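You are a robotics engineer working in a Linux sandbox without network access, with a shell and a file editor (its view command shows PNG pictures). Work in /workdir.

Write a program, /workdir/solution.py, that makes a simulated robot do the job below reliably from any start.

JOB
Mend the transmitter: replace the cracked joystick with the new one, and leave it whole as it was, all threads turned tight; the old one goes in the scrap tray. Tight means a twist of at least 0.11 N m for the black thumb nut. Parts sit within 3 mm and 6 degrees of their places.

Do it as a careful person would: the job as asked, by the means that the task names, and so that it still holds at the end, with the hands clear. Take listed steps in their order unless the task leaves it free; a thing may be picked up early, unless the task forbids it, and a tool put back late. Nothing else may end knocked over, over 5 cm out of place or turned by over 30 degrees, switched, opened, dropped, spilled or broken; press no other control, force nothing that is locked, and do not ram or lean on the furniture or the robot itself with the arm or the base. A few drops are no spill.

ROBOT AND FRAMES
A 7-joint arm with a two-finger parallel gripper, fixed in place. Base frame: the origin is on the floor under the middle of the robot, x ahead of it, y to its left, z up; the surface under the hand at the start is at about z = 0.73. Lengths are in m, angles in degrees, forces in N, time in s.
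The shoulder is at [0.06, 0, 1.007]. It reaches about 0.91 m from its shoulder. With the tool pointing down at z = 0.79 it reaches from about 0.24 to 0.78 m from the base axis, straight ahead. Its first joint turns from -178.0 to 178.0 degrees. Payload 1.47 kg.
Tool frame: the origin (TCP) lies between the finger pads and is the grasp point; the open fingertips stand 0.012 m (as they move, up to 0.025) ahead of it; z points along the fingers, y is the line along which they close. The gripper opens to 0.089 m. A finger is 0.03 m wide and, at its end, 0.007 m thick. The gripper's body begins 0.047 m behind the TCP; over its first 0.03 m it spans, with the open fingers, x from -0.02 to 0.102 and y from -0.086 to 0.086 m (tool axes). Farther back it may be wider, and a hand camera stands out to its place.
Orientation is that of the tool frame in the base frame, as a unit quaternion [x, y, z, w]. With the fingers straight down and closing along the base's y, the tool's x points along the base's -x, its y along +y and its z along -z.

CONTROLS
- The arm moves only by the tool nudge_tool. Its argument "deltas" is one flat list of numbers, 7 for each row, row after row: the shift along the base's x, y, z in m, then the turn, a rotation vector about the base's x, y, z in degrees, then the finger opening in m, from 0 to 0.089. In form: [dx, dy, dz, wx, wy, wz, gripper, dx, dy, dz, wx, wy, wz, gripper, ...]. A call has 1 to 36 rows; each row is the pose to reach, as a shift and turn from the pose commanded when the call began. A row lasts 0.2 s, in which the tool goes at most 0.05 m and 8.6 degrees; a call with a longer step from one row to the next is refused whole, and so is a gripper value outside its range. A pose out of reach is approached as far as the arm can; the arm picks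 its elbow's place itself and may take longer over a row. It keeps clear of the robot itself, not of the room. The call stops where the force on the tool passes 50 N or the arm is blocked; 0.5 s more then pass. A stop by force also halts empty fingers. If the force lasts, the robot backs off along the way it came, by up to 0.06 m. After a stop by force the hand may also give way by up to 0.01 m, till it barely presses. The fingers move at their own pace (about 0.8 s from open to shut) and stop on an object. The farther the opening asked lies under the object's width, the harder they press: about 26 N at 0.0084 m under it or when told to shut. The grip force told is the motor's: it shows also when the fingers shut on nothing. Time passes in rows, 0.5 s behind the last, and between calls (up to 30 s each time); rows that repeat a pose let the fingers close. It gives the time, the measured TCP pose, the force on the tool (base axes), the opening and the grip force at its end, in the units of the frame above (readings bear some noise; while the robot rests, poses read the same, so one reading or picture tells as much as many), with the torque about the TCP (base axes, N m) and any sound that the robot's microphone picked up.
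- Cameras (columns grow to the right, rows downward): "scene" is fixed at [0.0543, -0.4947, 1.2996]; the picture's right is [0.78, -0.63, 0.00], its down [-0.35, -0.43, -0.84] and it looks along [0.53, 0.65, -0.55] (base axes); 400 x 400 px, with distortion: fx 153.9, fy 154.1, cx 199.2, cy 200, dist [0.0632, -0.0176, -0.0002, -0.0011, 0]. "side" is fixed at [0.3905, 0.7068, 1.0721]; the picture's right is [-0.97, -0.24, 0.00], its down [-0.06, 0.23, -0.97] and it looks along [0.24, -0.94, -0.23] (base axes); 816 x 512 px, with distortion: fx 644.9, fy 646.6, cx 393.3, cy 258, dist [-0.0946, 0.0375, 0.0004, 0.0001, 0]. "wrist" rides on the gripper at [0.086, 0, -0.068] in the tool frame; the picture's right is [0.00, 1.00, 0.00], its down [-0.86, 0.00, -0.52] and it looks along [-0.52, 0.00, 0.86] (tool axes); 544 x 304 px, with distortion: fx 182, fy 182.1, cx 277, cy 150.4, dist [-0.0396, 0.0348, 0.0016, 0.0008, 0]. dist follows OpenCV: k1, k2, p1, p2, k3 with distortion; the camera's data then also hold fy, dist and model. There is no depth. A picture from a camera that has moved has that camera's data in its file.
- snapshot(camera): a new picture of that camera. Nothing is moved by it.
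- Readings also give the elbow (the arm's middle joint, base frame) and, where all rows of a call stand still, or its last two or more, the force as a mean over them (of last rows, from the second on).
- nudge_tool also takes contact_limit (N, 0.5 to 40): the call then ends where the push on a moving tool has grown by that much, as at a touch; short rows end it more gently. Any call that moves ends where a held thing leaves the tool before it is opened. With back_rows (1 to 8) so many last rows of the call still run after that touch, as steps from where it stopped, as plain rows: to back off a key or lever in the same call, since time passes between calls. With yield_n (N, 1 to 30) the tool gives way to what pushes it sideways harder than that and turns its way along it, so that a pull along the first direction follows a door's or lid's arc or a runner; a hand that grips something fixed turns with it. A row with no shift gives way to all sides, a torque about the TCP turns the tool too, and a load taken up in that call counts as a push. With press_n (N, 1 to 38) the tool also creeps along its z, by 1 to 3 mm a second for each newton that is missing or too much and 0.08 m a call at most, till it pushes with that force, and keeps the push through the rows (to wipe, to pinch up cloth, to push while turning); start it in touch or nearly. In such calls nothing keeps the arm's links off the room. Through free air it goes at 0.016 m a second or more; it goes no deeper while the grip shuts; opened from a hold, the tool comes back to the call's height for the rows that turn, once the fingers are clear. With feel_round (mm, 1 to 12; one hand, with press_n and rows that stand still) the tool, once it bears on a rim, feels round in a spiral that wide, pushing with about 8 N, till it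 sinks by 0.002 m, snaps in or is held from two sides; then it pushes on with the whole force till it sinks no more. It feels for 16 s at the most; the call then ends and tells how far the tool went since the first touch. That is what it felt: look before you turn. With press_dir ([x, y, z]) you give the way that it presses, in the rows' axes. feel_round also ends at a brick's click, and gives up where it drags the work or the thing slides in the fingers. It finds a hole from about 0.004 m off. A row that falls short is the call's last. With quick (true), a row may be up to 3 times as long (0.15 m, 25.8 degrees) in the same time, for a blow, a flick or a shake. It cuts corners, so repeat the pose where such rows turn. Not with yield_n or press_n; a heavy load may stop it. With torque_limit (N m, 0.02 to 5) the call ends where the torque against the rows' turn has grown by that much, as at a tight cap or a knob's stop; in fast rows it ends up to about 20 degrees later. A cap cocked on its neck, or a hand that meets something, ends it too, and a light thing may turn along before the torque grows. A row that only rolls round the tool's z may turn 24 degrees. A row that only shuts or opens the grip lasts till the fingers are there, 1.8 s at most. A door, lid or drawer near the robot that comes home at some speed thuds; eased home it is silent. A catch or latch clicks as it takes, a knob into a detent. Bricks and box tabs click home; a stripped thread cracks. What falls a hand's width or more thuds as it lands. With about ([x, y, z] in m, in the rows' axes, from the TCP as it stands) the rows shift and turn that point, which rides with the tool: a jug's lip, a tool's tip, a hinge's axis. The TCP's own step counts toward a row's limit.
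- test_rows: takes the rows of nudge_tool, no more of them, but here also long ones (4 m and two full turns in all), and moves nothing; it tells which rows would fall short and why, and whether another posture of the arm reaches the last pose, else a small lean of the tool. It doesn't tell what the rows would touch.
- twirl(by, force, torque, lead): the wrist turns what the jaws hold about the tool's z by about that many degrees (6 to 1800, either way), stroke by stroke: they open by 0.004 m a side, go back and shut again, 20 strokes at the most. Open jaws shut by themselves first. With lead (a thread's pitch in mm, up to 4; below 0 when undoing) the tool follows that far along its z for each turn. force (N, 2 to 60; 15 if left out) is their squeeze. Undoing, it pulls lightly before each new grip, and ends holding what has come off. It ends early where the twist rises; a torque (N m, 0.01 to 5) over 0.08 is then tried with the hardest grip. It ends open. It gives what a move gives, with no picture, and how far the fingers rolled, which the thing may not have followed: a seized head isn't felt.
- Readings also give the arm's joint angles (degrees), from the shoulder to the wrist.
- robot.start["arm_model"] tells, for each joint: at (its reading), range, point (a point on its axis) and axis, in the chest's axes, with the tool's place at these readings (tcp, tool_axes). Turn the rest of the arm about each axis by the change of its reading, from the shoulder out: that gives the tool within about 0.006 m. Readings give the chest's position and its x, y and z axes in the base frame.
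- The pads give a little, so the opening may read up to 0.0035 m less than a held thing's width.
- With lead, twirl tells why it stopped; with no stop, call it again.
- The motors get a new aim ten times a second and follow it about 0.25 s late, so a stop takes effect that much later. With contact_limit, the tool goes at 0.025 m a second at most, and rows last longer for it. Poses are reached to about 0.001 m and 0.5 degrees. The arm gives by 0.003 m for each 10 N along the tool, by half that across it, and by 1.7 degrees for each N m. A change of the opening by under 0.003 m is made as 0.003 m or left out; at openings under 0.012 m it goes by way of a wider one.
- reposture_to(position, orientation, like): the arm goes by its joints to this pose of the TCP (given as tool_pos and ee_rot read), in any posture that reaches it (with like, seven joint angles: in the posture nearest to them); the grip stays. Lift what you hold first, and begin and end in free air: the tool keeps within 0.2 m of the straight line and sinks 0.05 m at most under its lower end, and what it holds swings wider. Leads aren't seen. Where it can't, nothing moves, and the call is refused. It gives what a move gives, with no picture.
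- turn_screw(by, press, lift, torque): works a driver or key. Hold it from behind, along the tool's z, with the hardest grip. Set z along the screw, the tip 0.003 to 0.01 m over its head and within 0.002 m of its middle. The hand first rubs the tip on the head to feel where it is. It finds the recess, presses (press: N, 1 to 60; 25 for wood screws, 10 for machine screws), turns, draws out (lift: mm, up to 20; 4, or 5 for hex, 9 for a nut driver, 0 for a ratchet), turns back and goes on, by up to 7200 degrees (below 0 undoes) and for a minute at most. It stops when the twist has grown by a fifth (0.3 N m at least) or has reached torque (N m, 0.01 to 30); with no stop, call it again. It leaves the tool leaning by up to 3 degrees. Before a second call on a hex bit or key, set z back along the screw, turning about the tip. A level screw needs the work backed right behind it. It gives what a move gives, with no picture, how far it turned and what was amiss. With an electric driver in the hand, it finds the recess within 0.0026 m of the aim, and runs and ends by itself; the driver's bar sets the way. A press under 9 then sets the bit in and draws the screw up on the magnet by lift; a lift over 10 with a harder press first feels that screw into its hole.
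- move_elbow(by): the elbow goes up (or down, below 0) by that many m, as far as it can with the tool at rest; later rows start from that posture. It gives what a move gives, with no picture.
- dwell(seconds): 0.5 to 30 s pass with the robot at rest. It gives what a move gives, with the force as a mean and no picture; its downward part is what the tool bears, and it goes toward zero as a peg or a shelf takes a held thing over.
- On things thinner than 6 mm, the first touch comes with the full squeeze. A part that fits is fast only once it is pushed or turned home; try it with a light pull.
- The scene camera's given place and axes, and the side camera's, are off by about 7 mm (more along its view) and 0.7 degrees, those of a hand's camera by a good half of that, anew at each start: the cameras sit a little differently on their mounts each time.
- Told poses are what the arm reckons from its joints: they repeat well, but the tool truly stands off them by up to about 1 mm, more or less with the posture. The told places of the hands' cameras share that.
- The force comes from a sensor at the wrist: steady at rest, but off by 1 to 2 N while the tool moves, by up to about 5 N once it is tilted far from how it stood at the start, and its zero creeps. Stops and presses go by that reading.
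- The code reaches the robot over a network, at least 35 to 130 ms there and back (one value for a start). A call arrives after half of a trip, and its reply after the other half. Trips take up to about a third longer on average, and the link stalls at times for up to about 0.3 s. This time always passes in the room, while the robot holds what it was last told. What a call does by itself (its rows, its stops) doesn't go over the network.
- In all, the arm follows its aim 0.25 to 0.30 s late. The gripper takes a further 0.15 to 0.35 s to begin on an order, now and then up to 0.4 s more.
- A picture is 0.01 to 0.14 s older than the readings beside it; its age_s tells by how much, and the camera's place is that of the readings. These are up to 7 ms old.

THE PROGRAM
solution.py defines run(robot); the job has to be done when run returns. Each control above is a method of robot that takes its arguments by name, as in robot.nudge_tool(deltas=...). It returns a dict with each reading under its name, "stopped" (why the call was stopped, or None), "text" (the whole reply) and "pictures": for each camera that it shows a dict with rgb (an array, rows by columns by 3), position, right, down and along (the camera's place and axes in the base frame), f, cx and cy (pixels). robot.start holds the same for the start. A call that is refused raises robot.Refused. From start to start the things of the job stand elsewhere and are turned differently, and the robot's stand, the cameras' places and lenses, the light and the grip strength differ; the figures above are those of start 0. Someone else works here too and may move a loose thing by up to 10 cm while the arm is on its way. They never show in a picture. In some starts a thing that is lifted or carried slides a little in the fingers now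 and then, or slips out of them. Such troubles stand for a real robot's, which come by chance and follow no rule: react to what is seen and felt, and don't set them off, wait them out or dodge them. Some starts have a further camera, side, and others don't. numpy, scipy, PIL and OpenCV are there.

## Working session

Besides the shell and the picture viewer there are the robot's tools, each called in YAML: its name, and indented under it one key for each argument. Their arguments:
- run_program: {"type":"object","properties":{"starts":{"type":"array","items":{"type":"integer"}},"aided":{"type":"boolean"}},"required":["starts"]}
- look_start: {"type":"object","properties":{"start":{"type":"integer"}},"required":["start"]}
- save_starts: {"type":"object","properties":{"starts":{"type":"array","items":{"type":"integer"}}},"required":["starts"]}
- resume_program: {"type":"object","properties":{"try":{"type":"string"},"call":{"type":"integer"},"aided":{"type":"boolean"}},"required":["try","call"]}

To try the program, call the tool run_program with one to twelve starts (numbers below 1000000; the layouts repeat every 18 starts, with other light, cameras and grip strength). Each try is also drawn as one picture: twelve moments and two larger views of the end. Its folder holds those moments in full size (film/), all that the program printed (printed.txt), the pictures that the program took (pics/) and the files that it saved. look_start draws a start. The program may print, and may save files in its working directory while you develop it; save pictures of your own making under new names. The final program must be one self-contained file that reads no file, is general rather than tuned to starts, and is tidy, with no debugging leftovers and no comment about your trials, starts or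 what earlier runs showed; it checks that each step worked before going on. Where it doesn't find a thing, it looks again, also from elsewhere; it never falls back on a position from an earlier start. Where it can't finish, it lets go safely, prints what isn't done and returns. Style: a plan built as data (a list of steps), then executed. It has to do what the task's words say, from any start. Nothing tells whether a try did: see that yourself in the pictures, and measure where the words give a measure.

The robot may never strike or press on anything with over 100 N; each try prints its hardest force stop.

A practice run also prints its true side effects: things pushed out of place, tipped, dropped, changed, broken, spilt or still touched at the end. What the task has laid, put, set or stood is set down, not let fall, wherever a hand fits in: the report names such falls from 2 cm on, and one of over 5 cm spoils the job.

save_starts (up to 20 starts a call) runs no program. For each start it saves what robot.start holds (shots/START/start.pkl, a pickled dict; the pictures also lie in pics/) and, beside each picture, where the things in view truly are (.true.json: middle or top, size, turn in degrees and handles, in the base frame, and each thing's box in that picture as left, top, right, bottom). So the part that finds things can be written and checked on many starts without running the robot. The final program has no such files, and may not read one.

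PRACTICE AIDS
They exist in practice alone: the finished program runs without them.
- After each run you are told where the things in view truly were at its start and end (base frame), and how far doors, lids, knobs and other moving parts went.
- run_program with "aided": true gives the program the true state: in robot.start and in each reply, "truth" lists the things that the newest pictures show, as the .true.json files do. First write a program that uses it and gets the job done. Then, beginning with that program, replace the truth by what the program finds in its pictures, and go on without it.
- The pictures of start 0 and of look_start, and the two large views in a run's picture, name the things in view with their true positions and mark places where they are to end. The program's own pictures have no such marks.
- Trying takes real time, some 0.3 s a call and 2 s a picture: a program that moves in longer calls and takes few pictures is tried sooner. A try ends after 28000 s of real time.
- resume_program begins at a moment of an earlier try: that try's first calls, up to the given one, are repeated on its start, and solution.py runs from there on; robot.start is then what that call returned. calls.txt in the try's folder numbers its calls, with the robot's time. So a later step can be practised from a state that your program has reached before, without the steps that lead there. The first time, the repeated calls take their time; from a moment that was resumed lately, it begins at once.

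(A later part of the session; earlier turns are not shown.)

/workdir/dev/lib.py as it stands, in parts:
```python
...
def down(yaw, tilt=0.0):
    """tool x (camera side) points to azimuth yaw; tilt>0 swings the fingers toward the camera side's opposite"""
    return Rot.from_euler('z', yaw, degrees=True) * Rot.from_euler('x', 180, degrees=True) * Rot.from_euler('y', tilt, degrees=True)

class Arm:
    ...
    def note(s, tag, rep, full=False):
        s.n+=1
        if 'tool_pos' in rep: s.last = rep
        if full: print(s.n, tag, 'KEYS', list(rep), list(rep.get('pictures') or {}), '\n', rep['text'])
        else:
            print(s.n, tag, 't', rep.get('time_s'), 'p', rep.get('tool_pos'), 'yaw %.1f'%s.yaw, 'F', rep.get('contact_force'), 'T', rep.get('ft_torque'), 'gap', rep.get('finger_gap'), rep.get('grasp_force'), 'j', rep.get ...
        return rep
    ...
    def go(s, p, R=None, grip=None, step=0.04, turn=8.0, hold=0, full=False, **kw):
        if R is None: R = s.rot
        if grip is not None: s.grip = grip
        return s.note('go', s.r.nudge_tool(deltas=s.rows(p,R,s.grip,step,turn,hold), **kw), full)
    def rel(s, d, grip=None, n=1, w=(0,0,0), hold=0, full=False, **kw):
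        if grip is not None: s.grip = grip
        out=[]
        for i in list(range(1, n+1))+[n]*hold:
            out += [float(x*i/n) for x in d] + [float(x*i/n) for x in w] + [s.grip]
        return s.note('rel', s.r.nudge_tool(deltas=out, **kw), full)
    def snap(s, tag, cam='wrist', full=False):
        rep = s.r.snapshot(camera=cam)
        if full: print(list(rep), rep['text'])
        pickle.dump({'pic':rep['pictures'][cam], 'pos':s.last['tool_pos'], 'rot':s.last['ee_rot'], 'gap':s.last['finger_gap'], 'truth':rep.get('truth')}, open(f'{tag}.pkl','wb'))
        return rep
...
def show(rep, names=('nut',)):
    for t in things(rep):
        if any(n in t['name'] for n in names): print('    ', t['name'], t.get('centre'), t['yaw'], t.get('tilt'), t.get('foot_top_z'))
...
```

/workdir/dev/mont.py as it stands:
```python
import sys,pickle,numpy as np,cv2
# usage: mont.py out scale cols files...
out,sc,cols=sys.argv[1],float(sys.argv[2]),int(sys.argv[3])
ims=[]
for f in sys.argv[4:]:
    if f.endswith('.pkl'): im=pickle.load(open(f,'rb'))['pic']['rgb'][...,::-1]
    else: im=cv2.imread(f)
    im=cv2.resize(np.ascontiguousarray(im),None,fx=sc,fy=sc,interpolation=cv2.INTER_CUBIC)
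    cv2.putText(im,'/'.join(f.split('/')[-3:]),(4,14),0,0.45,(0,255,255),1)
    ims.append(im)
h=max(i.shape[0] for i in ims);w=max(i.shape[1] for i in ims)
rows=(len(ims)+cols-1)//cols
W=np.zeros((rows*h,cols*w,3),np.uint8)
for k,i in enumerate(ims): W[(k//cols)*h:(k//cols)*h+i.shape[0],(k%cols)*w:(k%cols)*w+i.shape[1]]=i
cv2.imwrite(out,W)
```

```bash
cd /workdir; R=runs/006_start0; grep -v -e '^chest' -e '^elbow' $R/printed.txt | cut -c1-200 | head -58; python3 dev/mont.py a.png 1.8 2 $R/a1.pkl $R/a4.pkl $R/a5.pkl $R/a7.pkl $R/b0.pkl $R/b1.pkl;  python3 dev/mont.py b.png 1.8 2 $R/b2.pkl $R/b3.pkl $R/b6.pkl $R/b8.pkl $R/b9.pkl $R/c1.pkl
```

```text
1 go t 469.1 p [0.6207, 0.0274, 0.8302] yaw 89.8 F [0.2, -0.2, 0.1] T [0.01, 0.02, 0.02] gap 0.06 0.1 j [-16.1, 28.3, 21.4, 104.6, -13.5, 49.7, -78.0]  
2 go t 471.3 p [0.621, 0.027, 0.7939] yaw 89.8 F [0.0, 0.4, 0.1] T [-0.08, -0.01, 0.02] gap 0.06 0.0 j [-15.7, 32.1, 20.5, 105.4, -14.6, 45.3, -77.6]  
3 rel t 473.2 p [0.6211, 0.027, 0.7943] yaw 89.8 F [0.1, 0.4, 0.2] T [-0.08, 0.0, 0.02] gap 0.046 25.6 j [-15.7, 32.0, 20.5, 105.4, -14.6, 45.4, -77.6]  
4 rel t 474.2 p [0.621, 0.0271, 0.7963] yaw 89.8 F [0.2, 0.6, -0.3] T [-0.12, 0.01, 0.01] gap 0.046 25.9 j [-15.8, 31.8, 20.6, 105.5, -14.5, 45.5, -77.6]  
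     cracked joystick [0.621, 0.027, 0.784] -90.0 0 [0.756, 0.812]
5 rel t 475.3 p [0.6211, 0.0272, 0.7982] yaw 89.8 F [0.1, 0.7, -0.5] T [-0.12, 0.0, 0.01] gap 0.046 25.5 j [-15.8, 31.6, 20.6, 105.4, -14.4, 45.8, -77.7]  
     cracked joystick [0.621, 0.027, 0.786] -90.0 0 [0.758, 0.814]
6 rel t 476.4 p [0.6211, 0.0271, 0.8] yaw 89.8 F [0.3, 0.7, -0.4] T [-0.13, 0.04, 0.01] gap 0.046 25.7 j [-15.9, 31.4, 20.7, 105.4, -14.3, 46.0, -77.7]  
     cracked joystick [0.621, 0.027, 0.788] -90.0 0 [0.76, 0.816]
7 rel t 479.0 p [0.6215, 0.0276, 0.8203] yaw 89.8 F [0.1, 0.2, -0.6] T [-0.06, 0.0, 0.01] gap 0.046 25.5 j [-16.3, 29.4, 21.4, 104.7, -13.3, 48.5, -78.3]  
     cracked joystick [0.622, 0.028, 0.808] -90.0 0 [0.78, 0.836]
8 rel t 480.7 p [0.6212, 0.0271, 0.8704] yaw 89.8 F [-0.2, 0.2, -0.7] T [-0.05, -0.05, 0.01] gap 0.046 25.6 j [-17.2, 24.9, 22.7, 102.5, -10.9, 55.0, -79.9]  
     cracked joystick [0.621, 0.027, 0.858] -90.0 0 [0.83, 0.886]
9 go t 483.1 p [0.5848, -0.2653, 0.8699] yaw 85.2 F [-0.2, 0.1, -0.3] T [-0.05, -0.04, 0.02] gap 0.046 25.5 j [-39.9, 28.5, 15.6, 96.0, -8.9, 56.3, -106.4]  
10 go t 484.8 p [0.5858, -0.2639, 0.7854] yaw 84.7 F [-0.2, 0.0, -0.4] T [-0.01, -0.05, 0.02] gap 0.046 25.6 j [-38.1, 36.5, 13.5, 98.2, -11.6, 46.9, -103.9]  
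11 rel t 488.1 p [0.5857, -0.2646, 0.7736] yaw 84.7 F [0.3, 0.2, 0.3] T [-0.06, -0.01, 0.02] gap 0.046 25.6 j [-38.0, 37.7, 13.3, 98.3, -11.8, 45.6, -103.8] STOP stopped in row 14: the force on the to
     cracked joystick [0.586, -0.264, 0.761] -95.0 1 [0.733, 0.79]
12 rel t 489.4 p [0.5857, -0.2646, 0.7735] yaw 84.7 F [0.3, 0.2, -0.2] T [-0.05, 0.03, 0.02] gap 0.06 0.0 j [-38.0, 37.7, 13.3, 98.3, -11.9, 45.7, -103.8]  
13 rel t 490.8 p [0.5849, -0.2641, 0.8539] yaw 84.7 F [0.6, 0.0, -0.2] T [-0.02, 0.07, 0.01] gap 0.06 0.0 j [-39.0, 30.0, 14.9, 96.2, -9.5, 55.2, -105.4]  
14 go t 493.9 p [0.6212, 0.0272, 0.86] yaw 90.0 F [0.0, 0.1, 0.2] T [-0.03, -0.01, 0.01] gap 0.0887 0.0 j [-17.0, 25.7, 22.5, 103.2, -11.8, 53.5, -79.5]  
15 go t 494.7 p [0.6213, 0.0271, 0.8293] yaw 90.0 F [0.0, 0.7, -0.2] T [-0.13, -0.01, 0.03] gap 0.0887 0.1 j [-16.4, 28.5, 21.6, 104.5, -13.2, 49.6, -78.6]  
16 go t 496.4 p [0.6216, 0.0276, 0.8607] yaw 90.0 F [0.3, 0.1, -0.3] T [-0.03, 0.03, 0.01] gap 0.0887 0.0 j [-16.9, 25.4, 22.4, 103.5, -11.8, 53.1, -79.4]  
17 go t 498.8 p [0.6796, 0.1955, 0.8613] yaw 114.1 F [0.1, 0.4, 0.3] T [-0.08, 0.01, 0.02] gap 0.0699 0.0 j [0.0, 44.3, 26.1, 74.6, -19.6, 65.6, -86.3]  
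18 go t 501.7 p [0.6794, 0.195, 0.7982] yaw 114.1 F [-0.2, 0.7, -0.1] T [-0.13, -0.04, 0.02] gap 0.0699 0.1 j [0.7, 48.6, 24.3, 77.9, -21.7, 58.0, -84.9]  
19 go t 503.7 p [0.6804, 0.1951, 0.7716] yaw 114.1 F [0.3, 0.1, -0.2] T [-0.04, 0.04, 0.01] gap 0.0699 0.1 j [0.9, 51.3, 23.7, 77.6, -22.2, 55.8, -84.9]  
20 rel t 505.6 p [0.6803, 0.1949, 0.7714] yaw 114.1 F [0.1, 0.0, 0.2] T [-0.03, 0.0, 0.01] gap 0.046 26.1 j [0.9, 51.3, 23.7, 77.7, -22.2, 55.7, -84.9]  
21 rel t 507.4 p [0.6801, 0.1945, 0.8604] yaw 114.1 F [0.2, 0.0, -0.6] T [-0.02, 0.03, 0.02] gap 0.046 25.7 j [0.2, 44.4, 25.8, 74.4, -19.3, 65.7, -86.6]  
     new joystick [0.68, 0.195, 0.847] 114.0 0 [0.819, 0.876]
22 go t 509.2 p [0.6209, 0.0281, 0.8604] yaw 89.9 F [0.4, 0.2, -0.4] T [-0.06, 0.05, 0.02] gap 0.046 26.1 j [-16.3, 25.2, 21.8, 103.8, -11.5, 52.9, -79.4]  
23 go t 510.9 p [0.6209, 0.0271, 0.8195] yaw 89.9 F [-0.2, 0.2, -0.5] T [-0.06, -0.03, 0.01] gap 0.046 25.8 j [-15.6, 29.0, 20.6, 105.4, -13.4, 47.7, -78.3]  
     new joystick [0.621, 0.028, 0.807] 90.0 0 [0.778, 0.835]
24 rel KEYS ['stopped', 'text', 'time_s', 'tool_pos', 'ee_rot', 'contact_force', 'ft_torque', 'finger_gap', 'grasp_force', 'joint angles', 'elbow', "joints allow a turn about the tool's z of", 'chest 
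 time_s: 516.9
tool_pos: [0.6219, 0.0271, 0.7954]
ee_rot: [0.708, 0.707, 0.001, 0.001]
contact_force: [0.4, 0.1, 0.6]
ft_torque: [-0.02, 0.03, 0.01]
finger_gap: 0.046
grasp_force: 25.9
joint angles: [-15.0, 31.7, 19.8, 105.6, -14.5, 44.9, -77.5]
joints allow a turn about the tool's z of: [300.0, -120.0]
stopped in row 27: the force on the tool changed by as much as was asked; the commanded pose now lies on the row's line, as far along as the tool got
     new joystick [0.622, 0.028, 0.782] 90.0 0 [0.754, 0.81]
25 rel KEYS ['stopped', 'text', 'time_s', 'tool_pos', 'ee_rot', 'contact_force', 'mean force', 'ft_torque', 'finger_gap', 'grasp_force', 'joint angles', 'elbow', "joints allow a turn about the tool's 
 time_s: 518.4
tool_pos: [0.6219, 0.0271, 0.7953]
ee_rot: [0.708, 0.707, 0.001, 0.0]
contact_force: [0.3, 0.1, 2.8]
mean force: [0.08, 0.07, 2.56]
ft_torque: [-0.02, 0.1, 0.02]
finger_gap: 0.046
grasp_force: 25.7
joint angles: [-15.0, 31.8, 19.8, 105.5, -14.5, 45.1, -77.6]
joints allow a turn about the tool's z of: [300.0, -120.0]
     new joystick [0.622, 0.028, 0.782] 90.0 0 [0.754, 0.81]
26 rel KEYS ['stopped', 'text', 'time_s', 'tool_pos', 'ee_rot', 'contact_force', 'mean force', 'ft_torque', 'finger_gap', 'grasp_force', 'joint angles', 'elbow', "joints allow a turn about the tool's 
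 time_s: 519.8
tool_pos: [0.6221, 0.0272, 0.7952]
```

View /workdir/a.png

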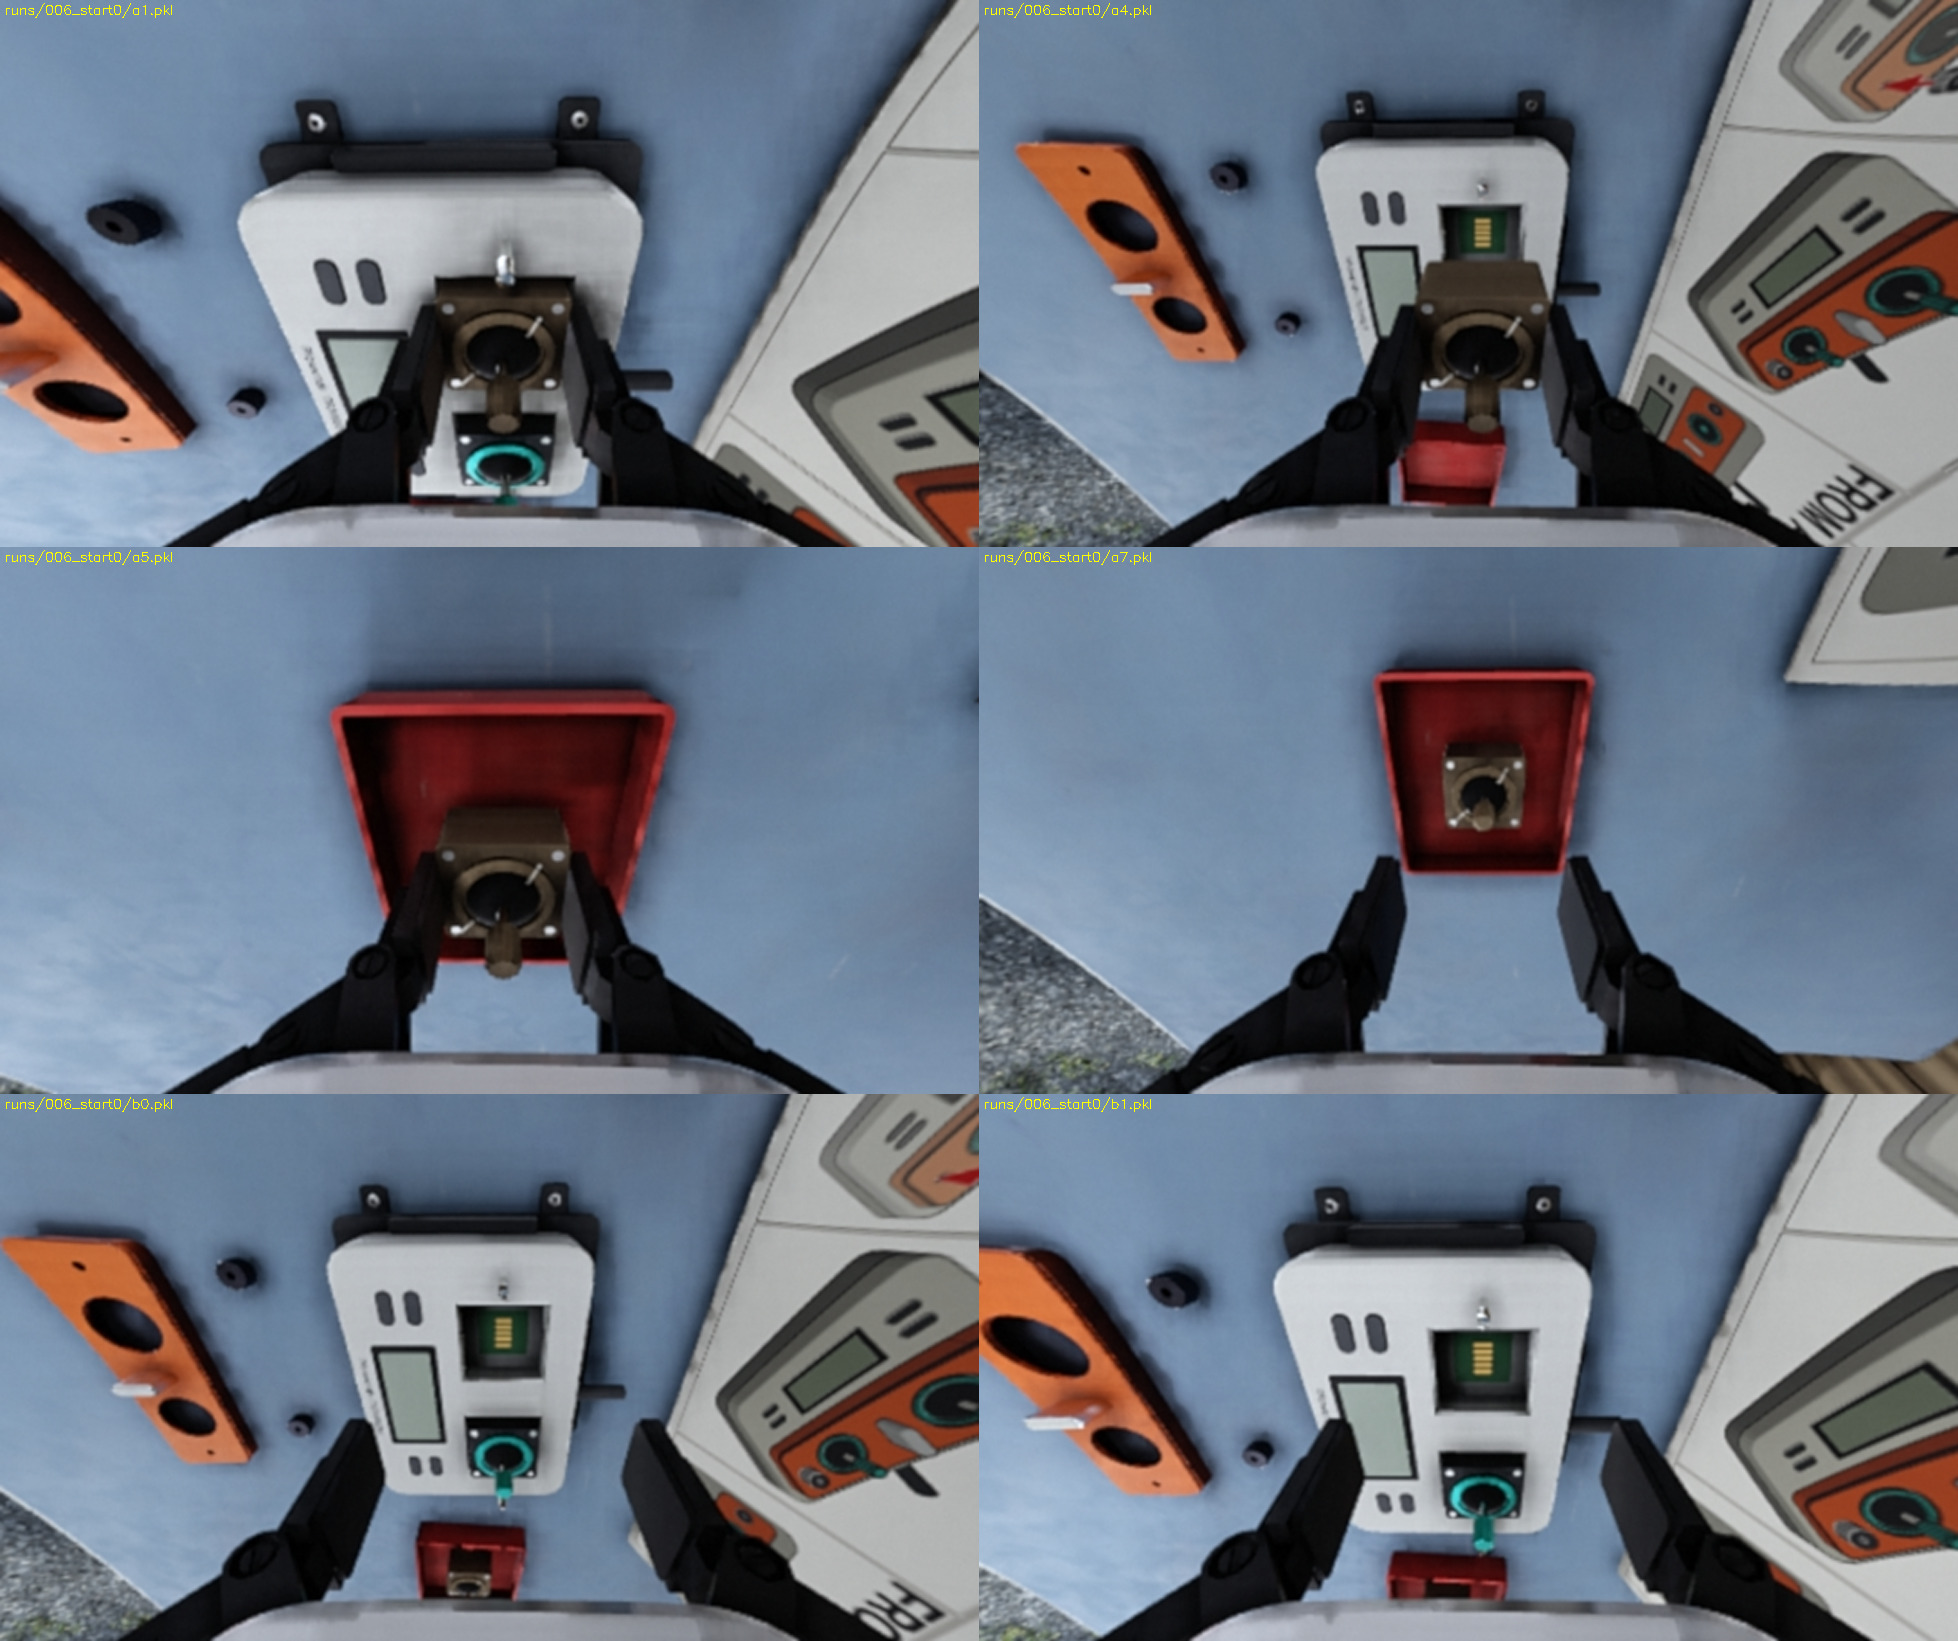

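View /workdir/b.png

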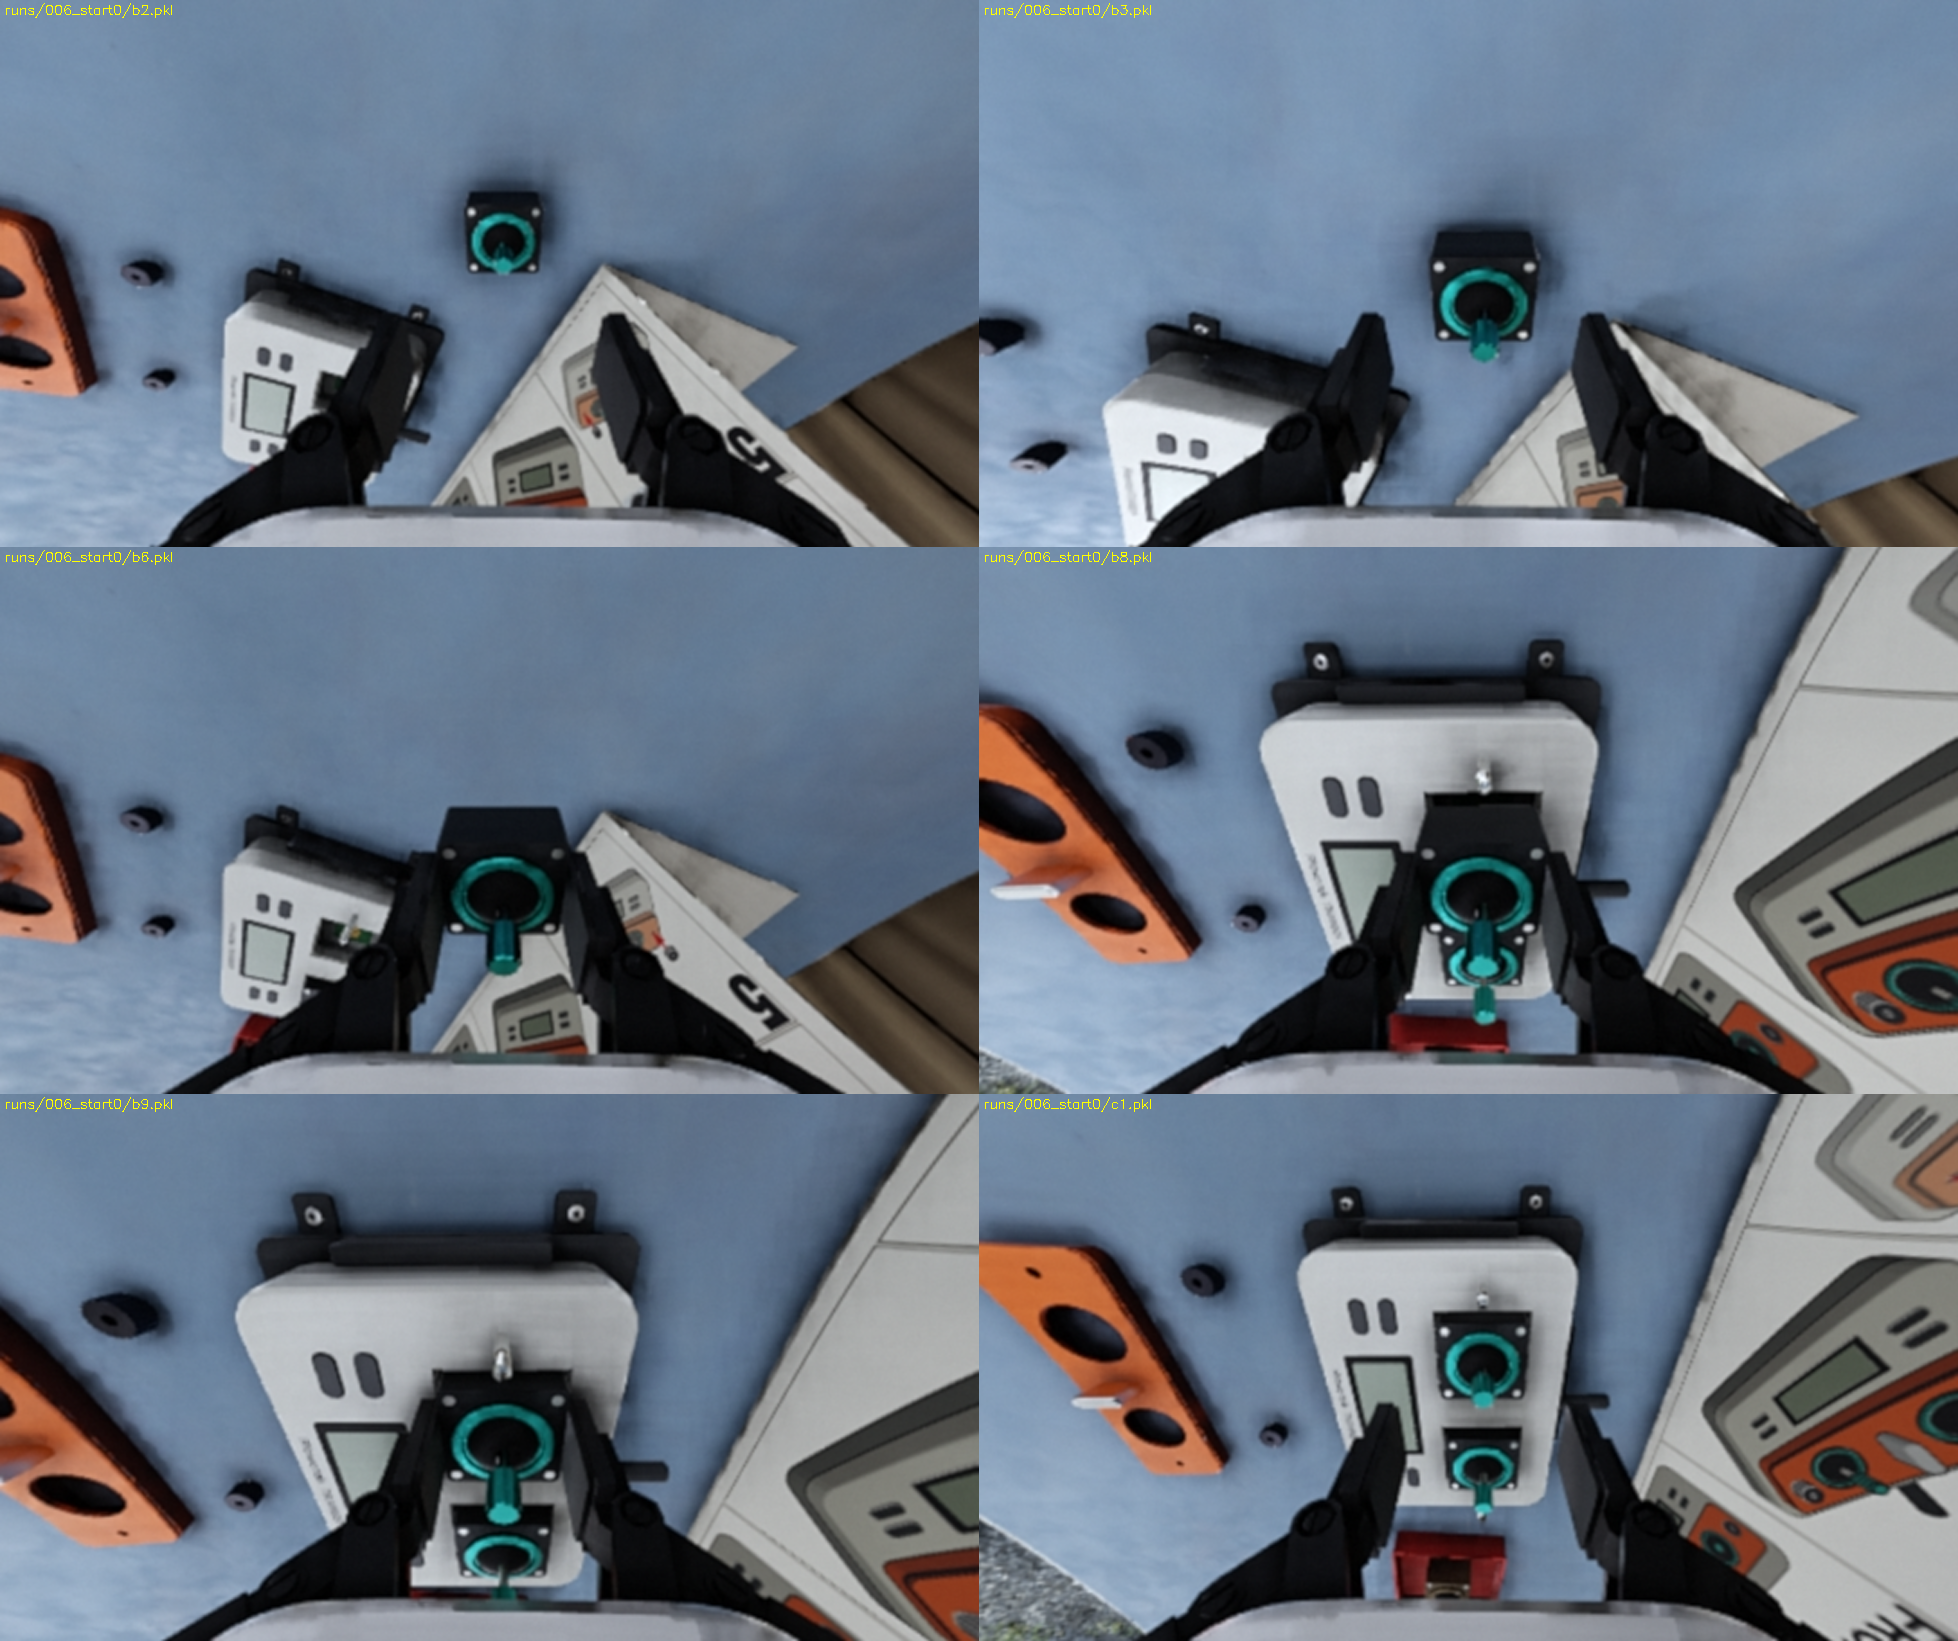

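```bash
cd /workdir; cat > dev/e6.py <<'E'
def run(robot):
    a = Arm(robot); a.grip=0.025
    a.go([0.621,0.0275,0.87], down(90))
    a.go([0.3806,-0.0102,0.87], down(0))
    a.go([0.3806,-0.0102,0.79], down(0), step=0.02)
    a.go([0.3806,-0.0102,0.7708], down(0), step=0.005, contact_limit=5)
    a.rel([0,0,0],0.0,hold=2); a.snap('a0')
    a.rel([0,0,0.10],n=6)
    a.go([0.6215,-0.0102,0.87], down(0)); a.snap('a1')
    a.go([0.6215,-0.0102,0.84], down(0),step=0.01); show(a.snap('a2'),('plate',))
    a.rel([0,0,-0.033], n=33, contact_limit=3); show(a.snap('a3'),('plate',))
    a.rel([0,0,0],0.025); a.rel([0,0,0.05],n=4); show(a.snap('a4'),('plate',))
    a.go([0.46,0.06,0.86], down(0),0.03)
    a.go([0.46,0.06,0.775], down(0), step=0.02); a.snap('b0')
    a.go([0.46,0.06,0.7575], down(0), step=0.005, contact_limit=5)
    a.rel([0,0,0],0.0,hold=2); a.snap('b1')
    a.rel([0,0,0.10],n=6)
    a.go([0.6215,0.065,0.86], down(0))
    a.go([0.6215,0.065,0.826], down(0),step=0.01); show(a.snap('b2'))
    a.rel([0,0,-0.018], n=36, contact_limit=3); show(a.snap('b3'))
    for k in range(5):
        rep=a.note('twirl', robot.twirl(by=1800, force=15, lead=0.8, torque=0.15), True)
        show(a.snap('t%d'%k))
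        if rep['stopped']: break
E
cat dev/lib.py dev/e6.py > solution.py; cat runs/006_start0/calls.txt | tail -4; grep -n "" runs/006_start0/calls.txt | sed -n 120,135p
```

```text
141 521.3 s snapshot
142 523.6 s nudge_tool
143 525.0 s nudge_tool
144 525.0 s snapshot
120:120 498.8 s nudge_tool
121:121 498.9 s snapshot
122:122 501.7 s nudge_tool
123:123 501.8 s snapshot
124:124 503.7 s nudge_tool
125:125 503.8 s snapshot
126:126 505.6 s nudge_tool
127:127 505.6 s snapshot
128:128 507.4 s nudge_tool
129:129 507.5 s snapshot
130:130 509.2 s nudge_tool
131:131 509.3 s snapshot
132:132 510.9 s nudge_tool
133:133 510.9 s snapshot
134:134 516.9 s nudge_tool
135:135 517.0 s snapshot
```

resume_program:
  try: "006_start0"
  call: 143
  aided: true

```text
start 0: the program ran to its end; ended at 724 s after 34 calls; force stops 0; side effects: none; picture: runs/007_start0/film.png
truly, at the start (base frame, m): new joystick middle [0.68, 0.195, 0.758], turned 114.0 degrees; joystick middle [0.622, -0.048, 0.782], turned -90.0 degrees; orange face plate middle [0.622, -0.01, 0.785], turned -90.0 degrees; black thumb nut middle [0.622, 0.065, 0.789], turned -90.0 degrees; black thumb nut middle [0.622, -0.085, 0.789], turned -90.0 degrees; cracked joystick middle [0.622, 0.028, 0.782], turned -90.0 degrees; scrap tray inside top [0.585, -0.265, 0.733], turned -95.0 degrees; scrap tray middle [0.585, -0.265, 0.742], turned -95.0 degrees; grey transmitter middle [0.616, -0.01, 0.765], turned -90.0 degrees
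truly, at the end (base frame, m): new joystick middle [0.622, 0.027, 0.782], turned 90.0 degrees; joystick middle [0.622, -0.048, 0.782], turned -90.0 degrees; orange face plate middle [0.622, -0.01, 0.785], turned -90.0 degrees; black thumb nut middle [0.622, 0.065, 0.789], turned 61.0 degrees; black thumb nut middle [0.461, -0.06, 0.736], turned -95.0 degrees; cracked joystick middle [0.586, -0.265, 0.761], turned -95.0 degrees; scrap tray inside top [0.585, -0.265, 0.733], turned -95.0 degrees; grey transmitter middle [0.616, -0.01, 0.765], turned -90.0 degrees; transmitter leaflet middle [0.851, -0.013, 0.863], turned -90.0 degrees; scrap tray middle [0.585, -0.265, 0.742], turned -95.0 degrees
', 'time_s', 'tool_pos', 'ee_rot', 'contact_force', 'mean force', 'ft_torque', 'finger_gap', 'grasp_force', 'joint angles', 'elbow', 'chest position', 'chest axes', 'fingers rolled', 'strokes', 'truth', 'pictures'] [] 
 time_s: 629.0
tool_pos: [0.6215, 0.065, 0.8135]
ee_rot: [0.001, 1.0, 0.009, -0.004]
contact_force: [0.1, 0.3, -0.1]
mean force: [0.1, 0.26, -0.03]
ft_torque: [-0.06, 0.01, 0.03]
finger_gap: 0.0279
grasp_force: 0.2
joint angles: [31.4, 32.3, -28.7, 103.6, 21.1, 49.6, 172.6]
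elbow: [0.2401, 0.0799, 1.23]
chest position: [0.0001, 0.0001, 1.007]
chest axes: [[1.0, 0.0, 0.0], [0.0, 1.0, 0.0], [0.0, 0.0, 1.0]]
fingers rolled: 1080.0
strokes: 7
     black thumb nut [0.622, 0.065, 0.792] 89.0 0 [0.785, 0.798]
     black thumb nut [0.461, -0.06, 0.736] -95.0 0 [0.73, 0.743]
21 twirl KEYS ['stopped', 'text', 'time_s', 'tool_pos', 'ee_rot', 'contact_force', 'mean force', 'ft_torque', 'finger_gap', 'grasp_force', 'joint angles', 'elbow', 'chest position', 'chest axes', 'fingers rolled', 'strokes', 'truth', 'pictures'] [] 
 time_s: 690.5
tool_pos: [0.6223, 0.0643, 0.8114]
ee_rot: [0.004, 1.0, 0.008, 0.001]
contact_force: [0.3, 0.1, 0.0]
mean force: [0.3, 0.19, -0.03]
ft_torque: [-0.04, 0.02, 0.02]
finger_gap: 0.0279
grasp_force: 0.0
joint angles: [33.1, 32.9, -30.7, 103.9, 22.7, 49.1, 171.8]
elbow: [0.2401, 0.0851, 1.2278]
chest position: [0.0001, 0.0001, 1.007]
chest axes: [[1.0, 0.0, 0.0], [0.0, 1.0, 0.0], [0.0, 0.0, 1.0]]
fingers rolled: 900.0
strokes: 6
     black thumb nut [0.622, 0.065, 0.79] -90.0 0 [0.783, 0.796]
     black thumb nut [0.461, -0.06, 0.736] -95.0 0 [0.73, 0.743]
22 twirl KEYS ['stopped', 'text', 'time_s', 'tool_pos', 'ee_rot', 'contact_force', 'mean force', 'ft_torque', 'finger_gap', 'grasp_force', 'joint angles', 'elbow', 'chest position', 'chest axes', 'fingers rolled', 'strokes', 'truth', 'pictures'] [] 
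 time_s: 723.8
tool_pos: [0.6214, 0.0646, 0.8115]
ee_rot: [0.903, -0.429, -0.004, -0.007]
contact_force: [0.4, 0.1, 0.2]
mean force: [0.22, 0.15, 0.16]
ft_torque: [-0.04, 0.05, 0.03]
finger_gap: 0.0279
grasp_force: 0.1
joint angles: [12.6, 29.1, -7.2, 104.6, 6.2, 46.7, 53.0]
elbow: [0.245, 0.0349, 1.2381]
chest position: [0.0001, 0.0001, 1.007]
chest axes: [[1.0, 0.0, 0.0], [0.0, 1.0, 0.0], [0.0, 0.0, 1.0]]
fingers rolled: 204.0
strokes: 4
stopped: the twist at the wrist rose to the torque asked for
     black thumb nut [0.622, 0.065, 0.789] 61.0 0 [0.783, 0.796]
     black thumb nut [0.461, -0.06, 0.736] -95.0 0 [0.73, 0.743]
```

```bash
cd /workdir; R=runs/007_start0; grep -v -e '^chest' -e '^elbow' $R/printed.txt | cut -c1-200 | head -32; python3 dev/mont.py a.png 1.8 2 $R/a2.pkl $R/a4.pkl $R/b0.pkl $R/b2.pkl $R/b3.pkl $R/t2.pkl
cat > dev/e7.py <<'E'
def run(robot):
    a = Arm(robot); a.grip=0.0
    a.go([0.5,0.25,0.95], down(90))
    R=Rot.from_euler('x',80,degrees=True)*down(90)
    a.go([0.45,0.45,1.05], R)
    a.snap('u0','side')
    a.go([0.42,0.54,1.05], R)
    a.snap('u1','side')
E
cat dev/lib.py dev/e7.py > solution.py
```

```text
1 go t 526.4 p [0.621, 0.0272, 0.8702] yaw 89.8 F [-0.1, 0.2, 0.1] T [-0.05, -0.03, 0.02] gap 0.0253 0.1 j [-16.3, 24.8, 21.8, 102.4, -11.0, 55.1, -79.9]  
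2 go t 529.4 p [0.3807, -0.0109, 0.8696] yaw 0.5 F [0.2, 0.4, 0.0] T [-0.07, 0.04, 0.02] gap 0.0253 0.0 j [-18.5, -21.8, 17.0, 155.0, 8.7, 46.0, -9.1]  
3 go t 530.8 p [0.3811, -0.0097, 0.7899] yaw -0.0 F [0.3, 0.3, -0.1] T [-0.06, 0.04, 0.02] gap 0.0253 0.0 j [-20.0, -6.9, 19.2, 158.6, 4.6, 28.5, -5.1]  
4 go t 532.2 p [0.3805, -0.0101, 0.7713] yaw 0.1 F [0.0, 0.6, 0.2] T [-0.1, -0.03, 0.01] gap 0.0253 0.0 j [-20.5, -2.9, 19.1, 159.4, 3.1, 23.5, -4.3]  
5 rel t 534.0 p [0.3804, -0.01, 0.7713] yaw 0.1 F [0.1, 0.3, 0.3] T [-0.07, 0.0, 0.02] gap 0.0087 25.7 j [-20.5, -3.0, 19.3, 159.7, 2.6, 23.0, -3.7]  
6 rel t 535.9 p [0.3805, -0.01, 0.8713] yaw 0.1 F [0.0, 0.5, -0.6] T [-0.09, -0.01, 0.02] gap 0.0087 25.9 j [-19.6, -22.3, 18.2, 154.9, 9.4, 46.5, -9.2]  
7 go t 537.9 p [0.6215, -0.0108, 0.8702] yaw -0.5 F [0.0, 0.5, -0.7] T [-0.09, -0.01, 0.01] gap 0.0087 25.7 j [-17.2, 24.3, 18.4, 102.5, -9.1, 54.9, 5.4]  
8 go t 539.4 p [0.6216, -0.0097, 0.8397] yaw 0.0 F [0.8, 0.2, -0.5] T [-0.05, 0.1, 0.01] gap 0.0087 25.8 j [-16.6, 26.7, 17.7, 104.5, -10.4, 50.2, 5.9]  
     orange face plate [0.622, -0.01, 0.814] -90.0 0 [0.798, 0.829]
9 rel t 546.3 p [0.6217, -0.0098, 0.8113] yaw 0.0 F [0.2, 0.7, 0.3] T [-0.08, -0.03, 0.0] gap 0.0087 25.7 j [-16.0, 29.4, 16.8, 105.5, -11.4, 46.6, 6.6] STOP stopped in row 32: the force on the tool c
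     orange face plate [0.622, -0.01, 0.786] -90.0 0 [0.77, 0.801]
10 rel t 547.6 p [0.6217, -0.0098, 0.8113] yaw 0.0 F [0.1, 0.8, -0.1] T [-0.13, 0.01, 0.02] gap 0.0249 0.1 j [-16.0, 29.4, 16.8, 105.5, -11.4, 46.6, 6.6]  
11 rel t 549.0 p [0.6214, -0.0098, 0.8617] yaw 0.0 F [0.0, 0.5, -0.6] T [-0.09, 0.0, 0.01] gap 0.0249 0.1 j [-16.6, 24.6, 17.8, 103.6, -9.2, 53.0, 5.2]  
     orange face plate [0.622, -0.01, 0.785] -90.0 0 [0.77, 0.801]
12 go t 550.7 p [0.4595, 0.0595, 0.8592] yaw -0.0 F [-0.2, 0.3, 0.3] T [-0.05, -0.03, 0.02] gap 0.03 0.0 j [-14.3, -3.4, 22.6, 139.9, 2.1, 43.1, 6.8]  
13 go t 552.3 p [0.461, 0.0603, 0.7752] yaw 0.0 F [-0.1, 0.3, 0.2] T [-0.05, -0.03, 0.02] gap 0.03 0.0 j [-13.2, 10.2, 20.9, 142.2, -7.1, 28.7, 13.6]  
14 go t 553.8 p [0.4592, 0.0602, 0.758] yaw 0.1 F [0.3, 0.2, 0.2] T [-0.05, 0.03, 0.02] gap 0.03 0.0 j [-12.0, 12.9, 19.3, 142.8, -10.3, 25.2, 16.1]  
15 rel t 555.6 p [0.4592, 0.0602, 0.758] yaw 0.1 F [0.3, 0.2, 0.1] T [-0.04, 0.04, 0.01] gap 0.0181 25.5 j [-12.0, 12.9, 19.3, 142.9, -10.3, 25.2, 16.1]  
16 rel t 557.4 p [0.4592, 0.06, 0.8579] yaw 0.1 F [-0.2, 0.8, 0.0] T [-0.13, -0.04, 0.02] gap 0.0181 26.3 j [-13.2, -3.2, 21.8, 140.0, 1.5, 42.9, 7.4]  
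17 go t 559.0 p [0.6224, 0.0655, 0.8595] yaw -0.0 F [0.1, 0.6, -0.3] T [-0.1, 0.0, 0.02] gap 0.0181 25.8 j [-11.8, 26.4, 21.2, 102.0, -11.6, 53.9, 14.3]  
18 go t 560.5 p [0.6208, 0.0646, 0.8261] yaw 0.1 F [0.2, 0.4, -0.3] T [-0.07, 0.02, 0.02] gap 0.0181 26.0 j [-11.2, 29.0, 20.2, 103.9, -12.9, 49.4, 15.0]  
     black thumb nut [0.622, 0.064, 0.805] 88.0 0 [0.798, 0.811]
     black thumb nut [0.461, -0.06, 0.736] -95.0 0 [0.73, 0.743]
19 rel t 566.4 p [0.6207, 0.0649, 0.8154] yaw 0.1 F [0.5, 0.0, 0.4] T [-0.02, 0.05, 0.03] gap 0.0181 25.6 j [-10.9, 30.0, 19.8, 104.3, -13.3, 48.0, 15.4] STOP stopped in row 27: the force on the tool 
     black thumb nut [0.622, 0.065, 0.794] 88.0 0 [0.788, 0.801]
     black thumb nut [0.461, -0.06, 0.736] -95.0 0 [0.73, 0.743]
20 twirl KEYS ['stopped', 'text', 'time_s', 'tool_pos', 'ee_rot', 'contact_force', 'mean force', 'ft_torque', 'finger_gap', 'grasp_force', 'joint angles', 'elbow', 'chest position', 'chest axes', 'fin
 time_s: 629.0
tool_pos: [0.6215, 0.065, 0.8135]
ee_rot: [0.001, 1.0, 0.009, -0.004]
contact_force: [0.1, 0.3, -0.1]
mean force: [0.1, 0.26, -0.03]
```

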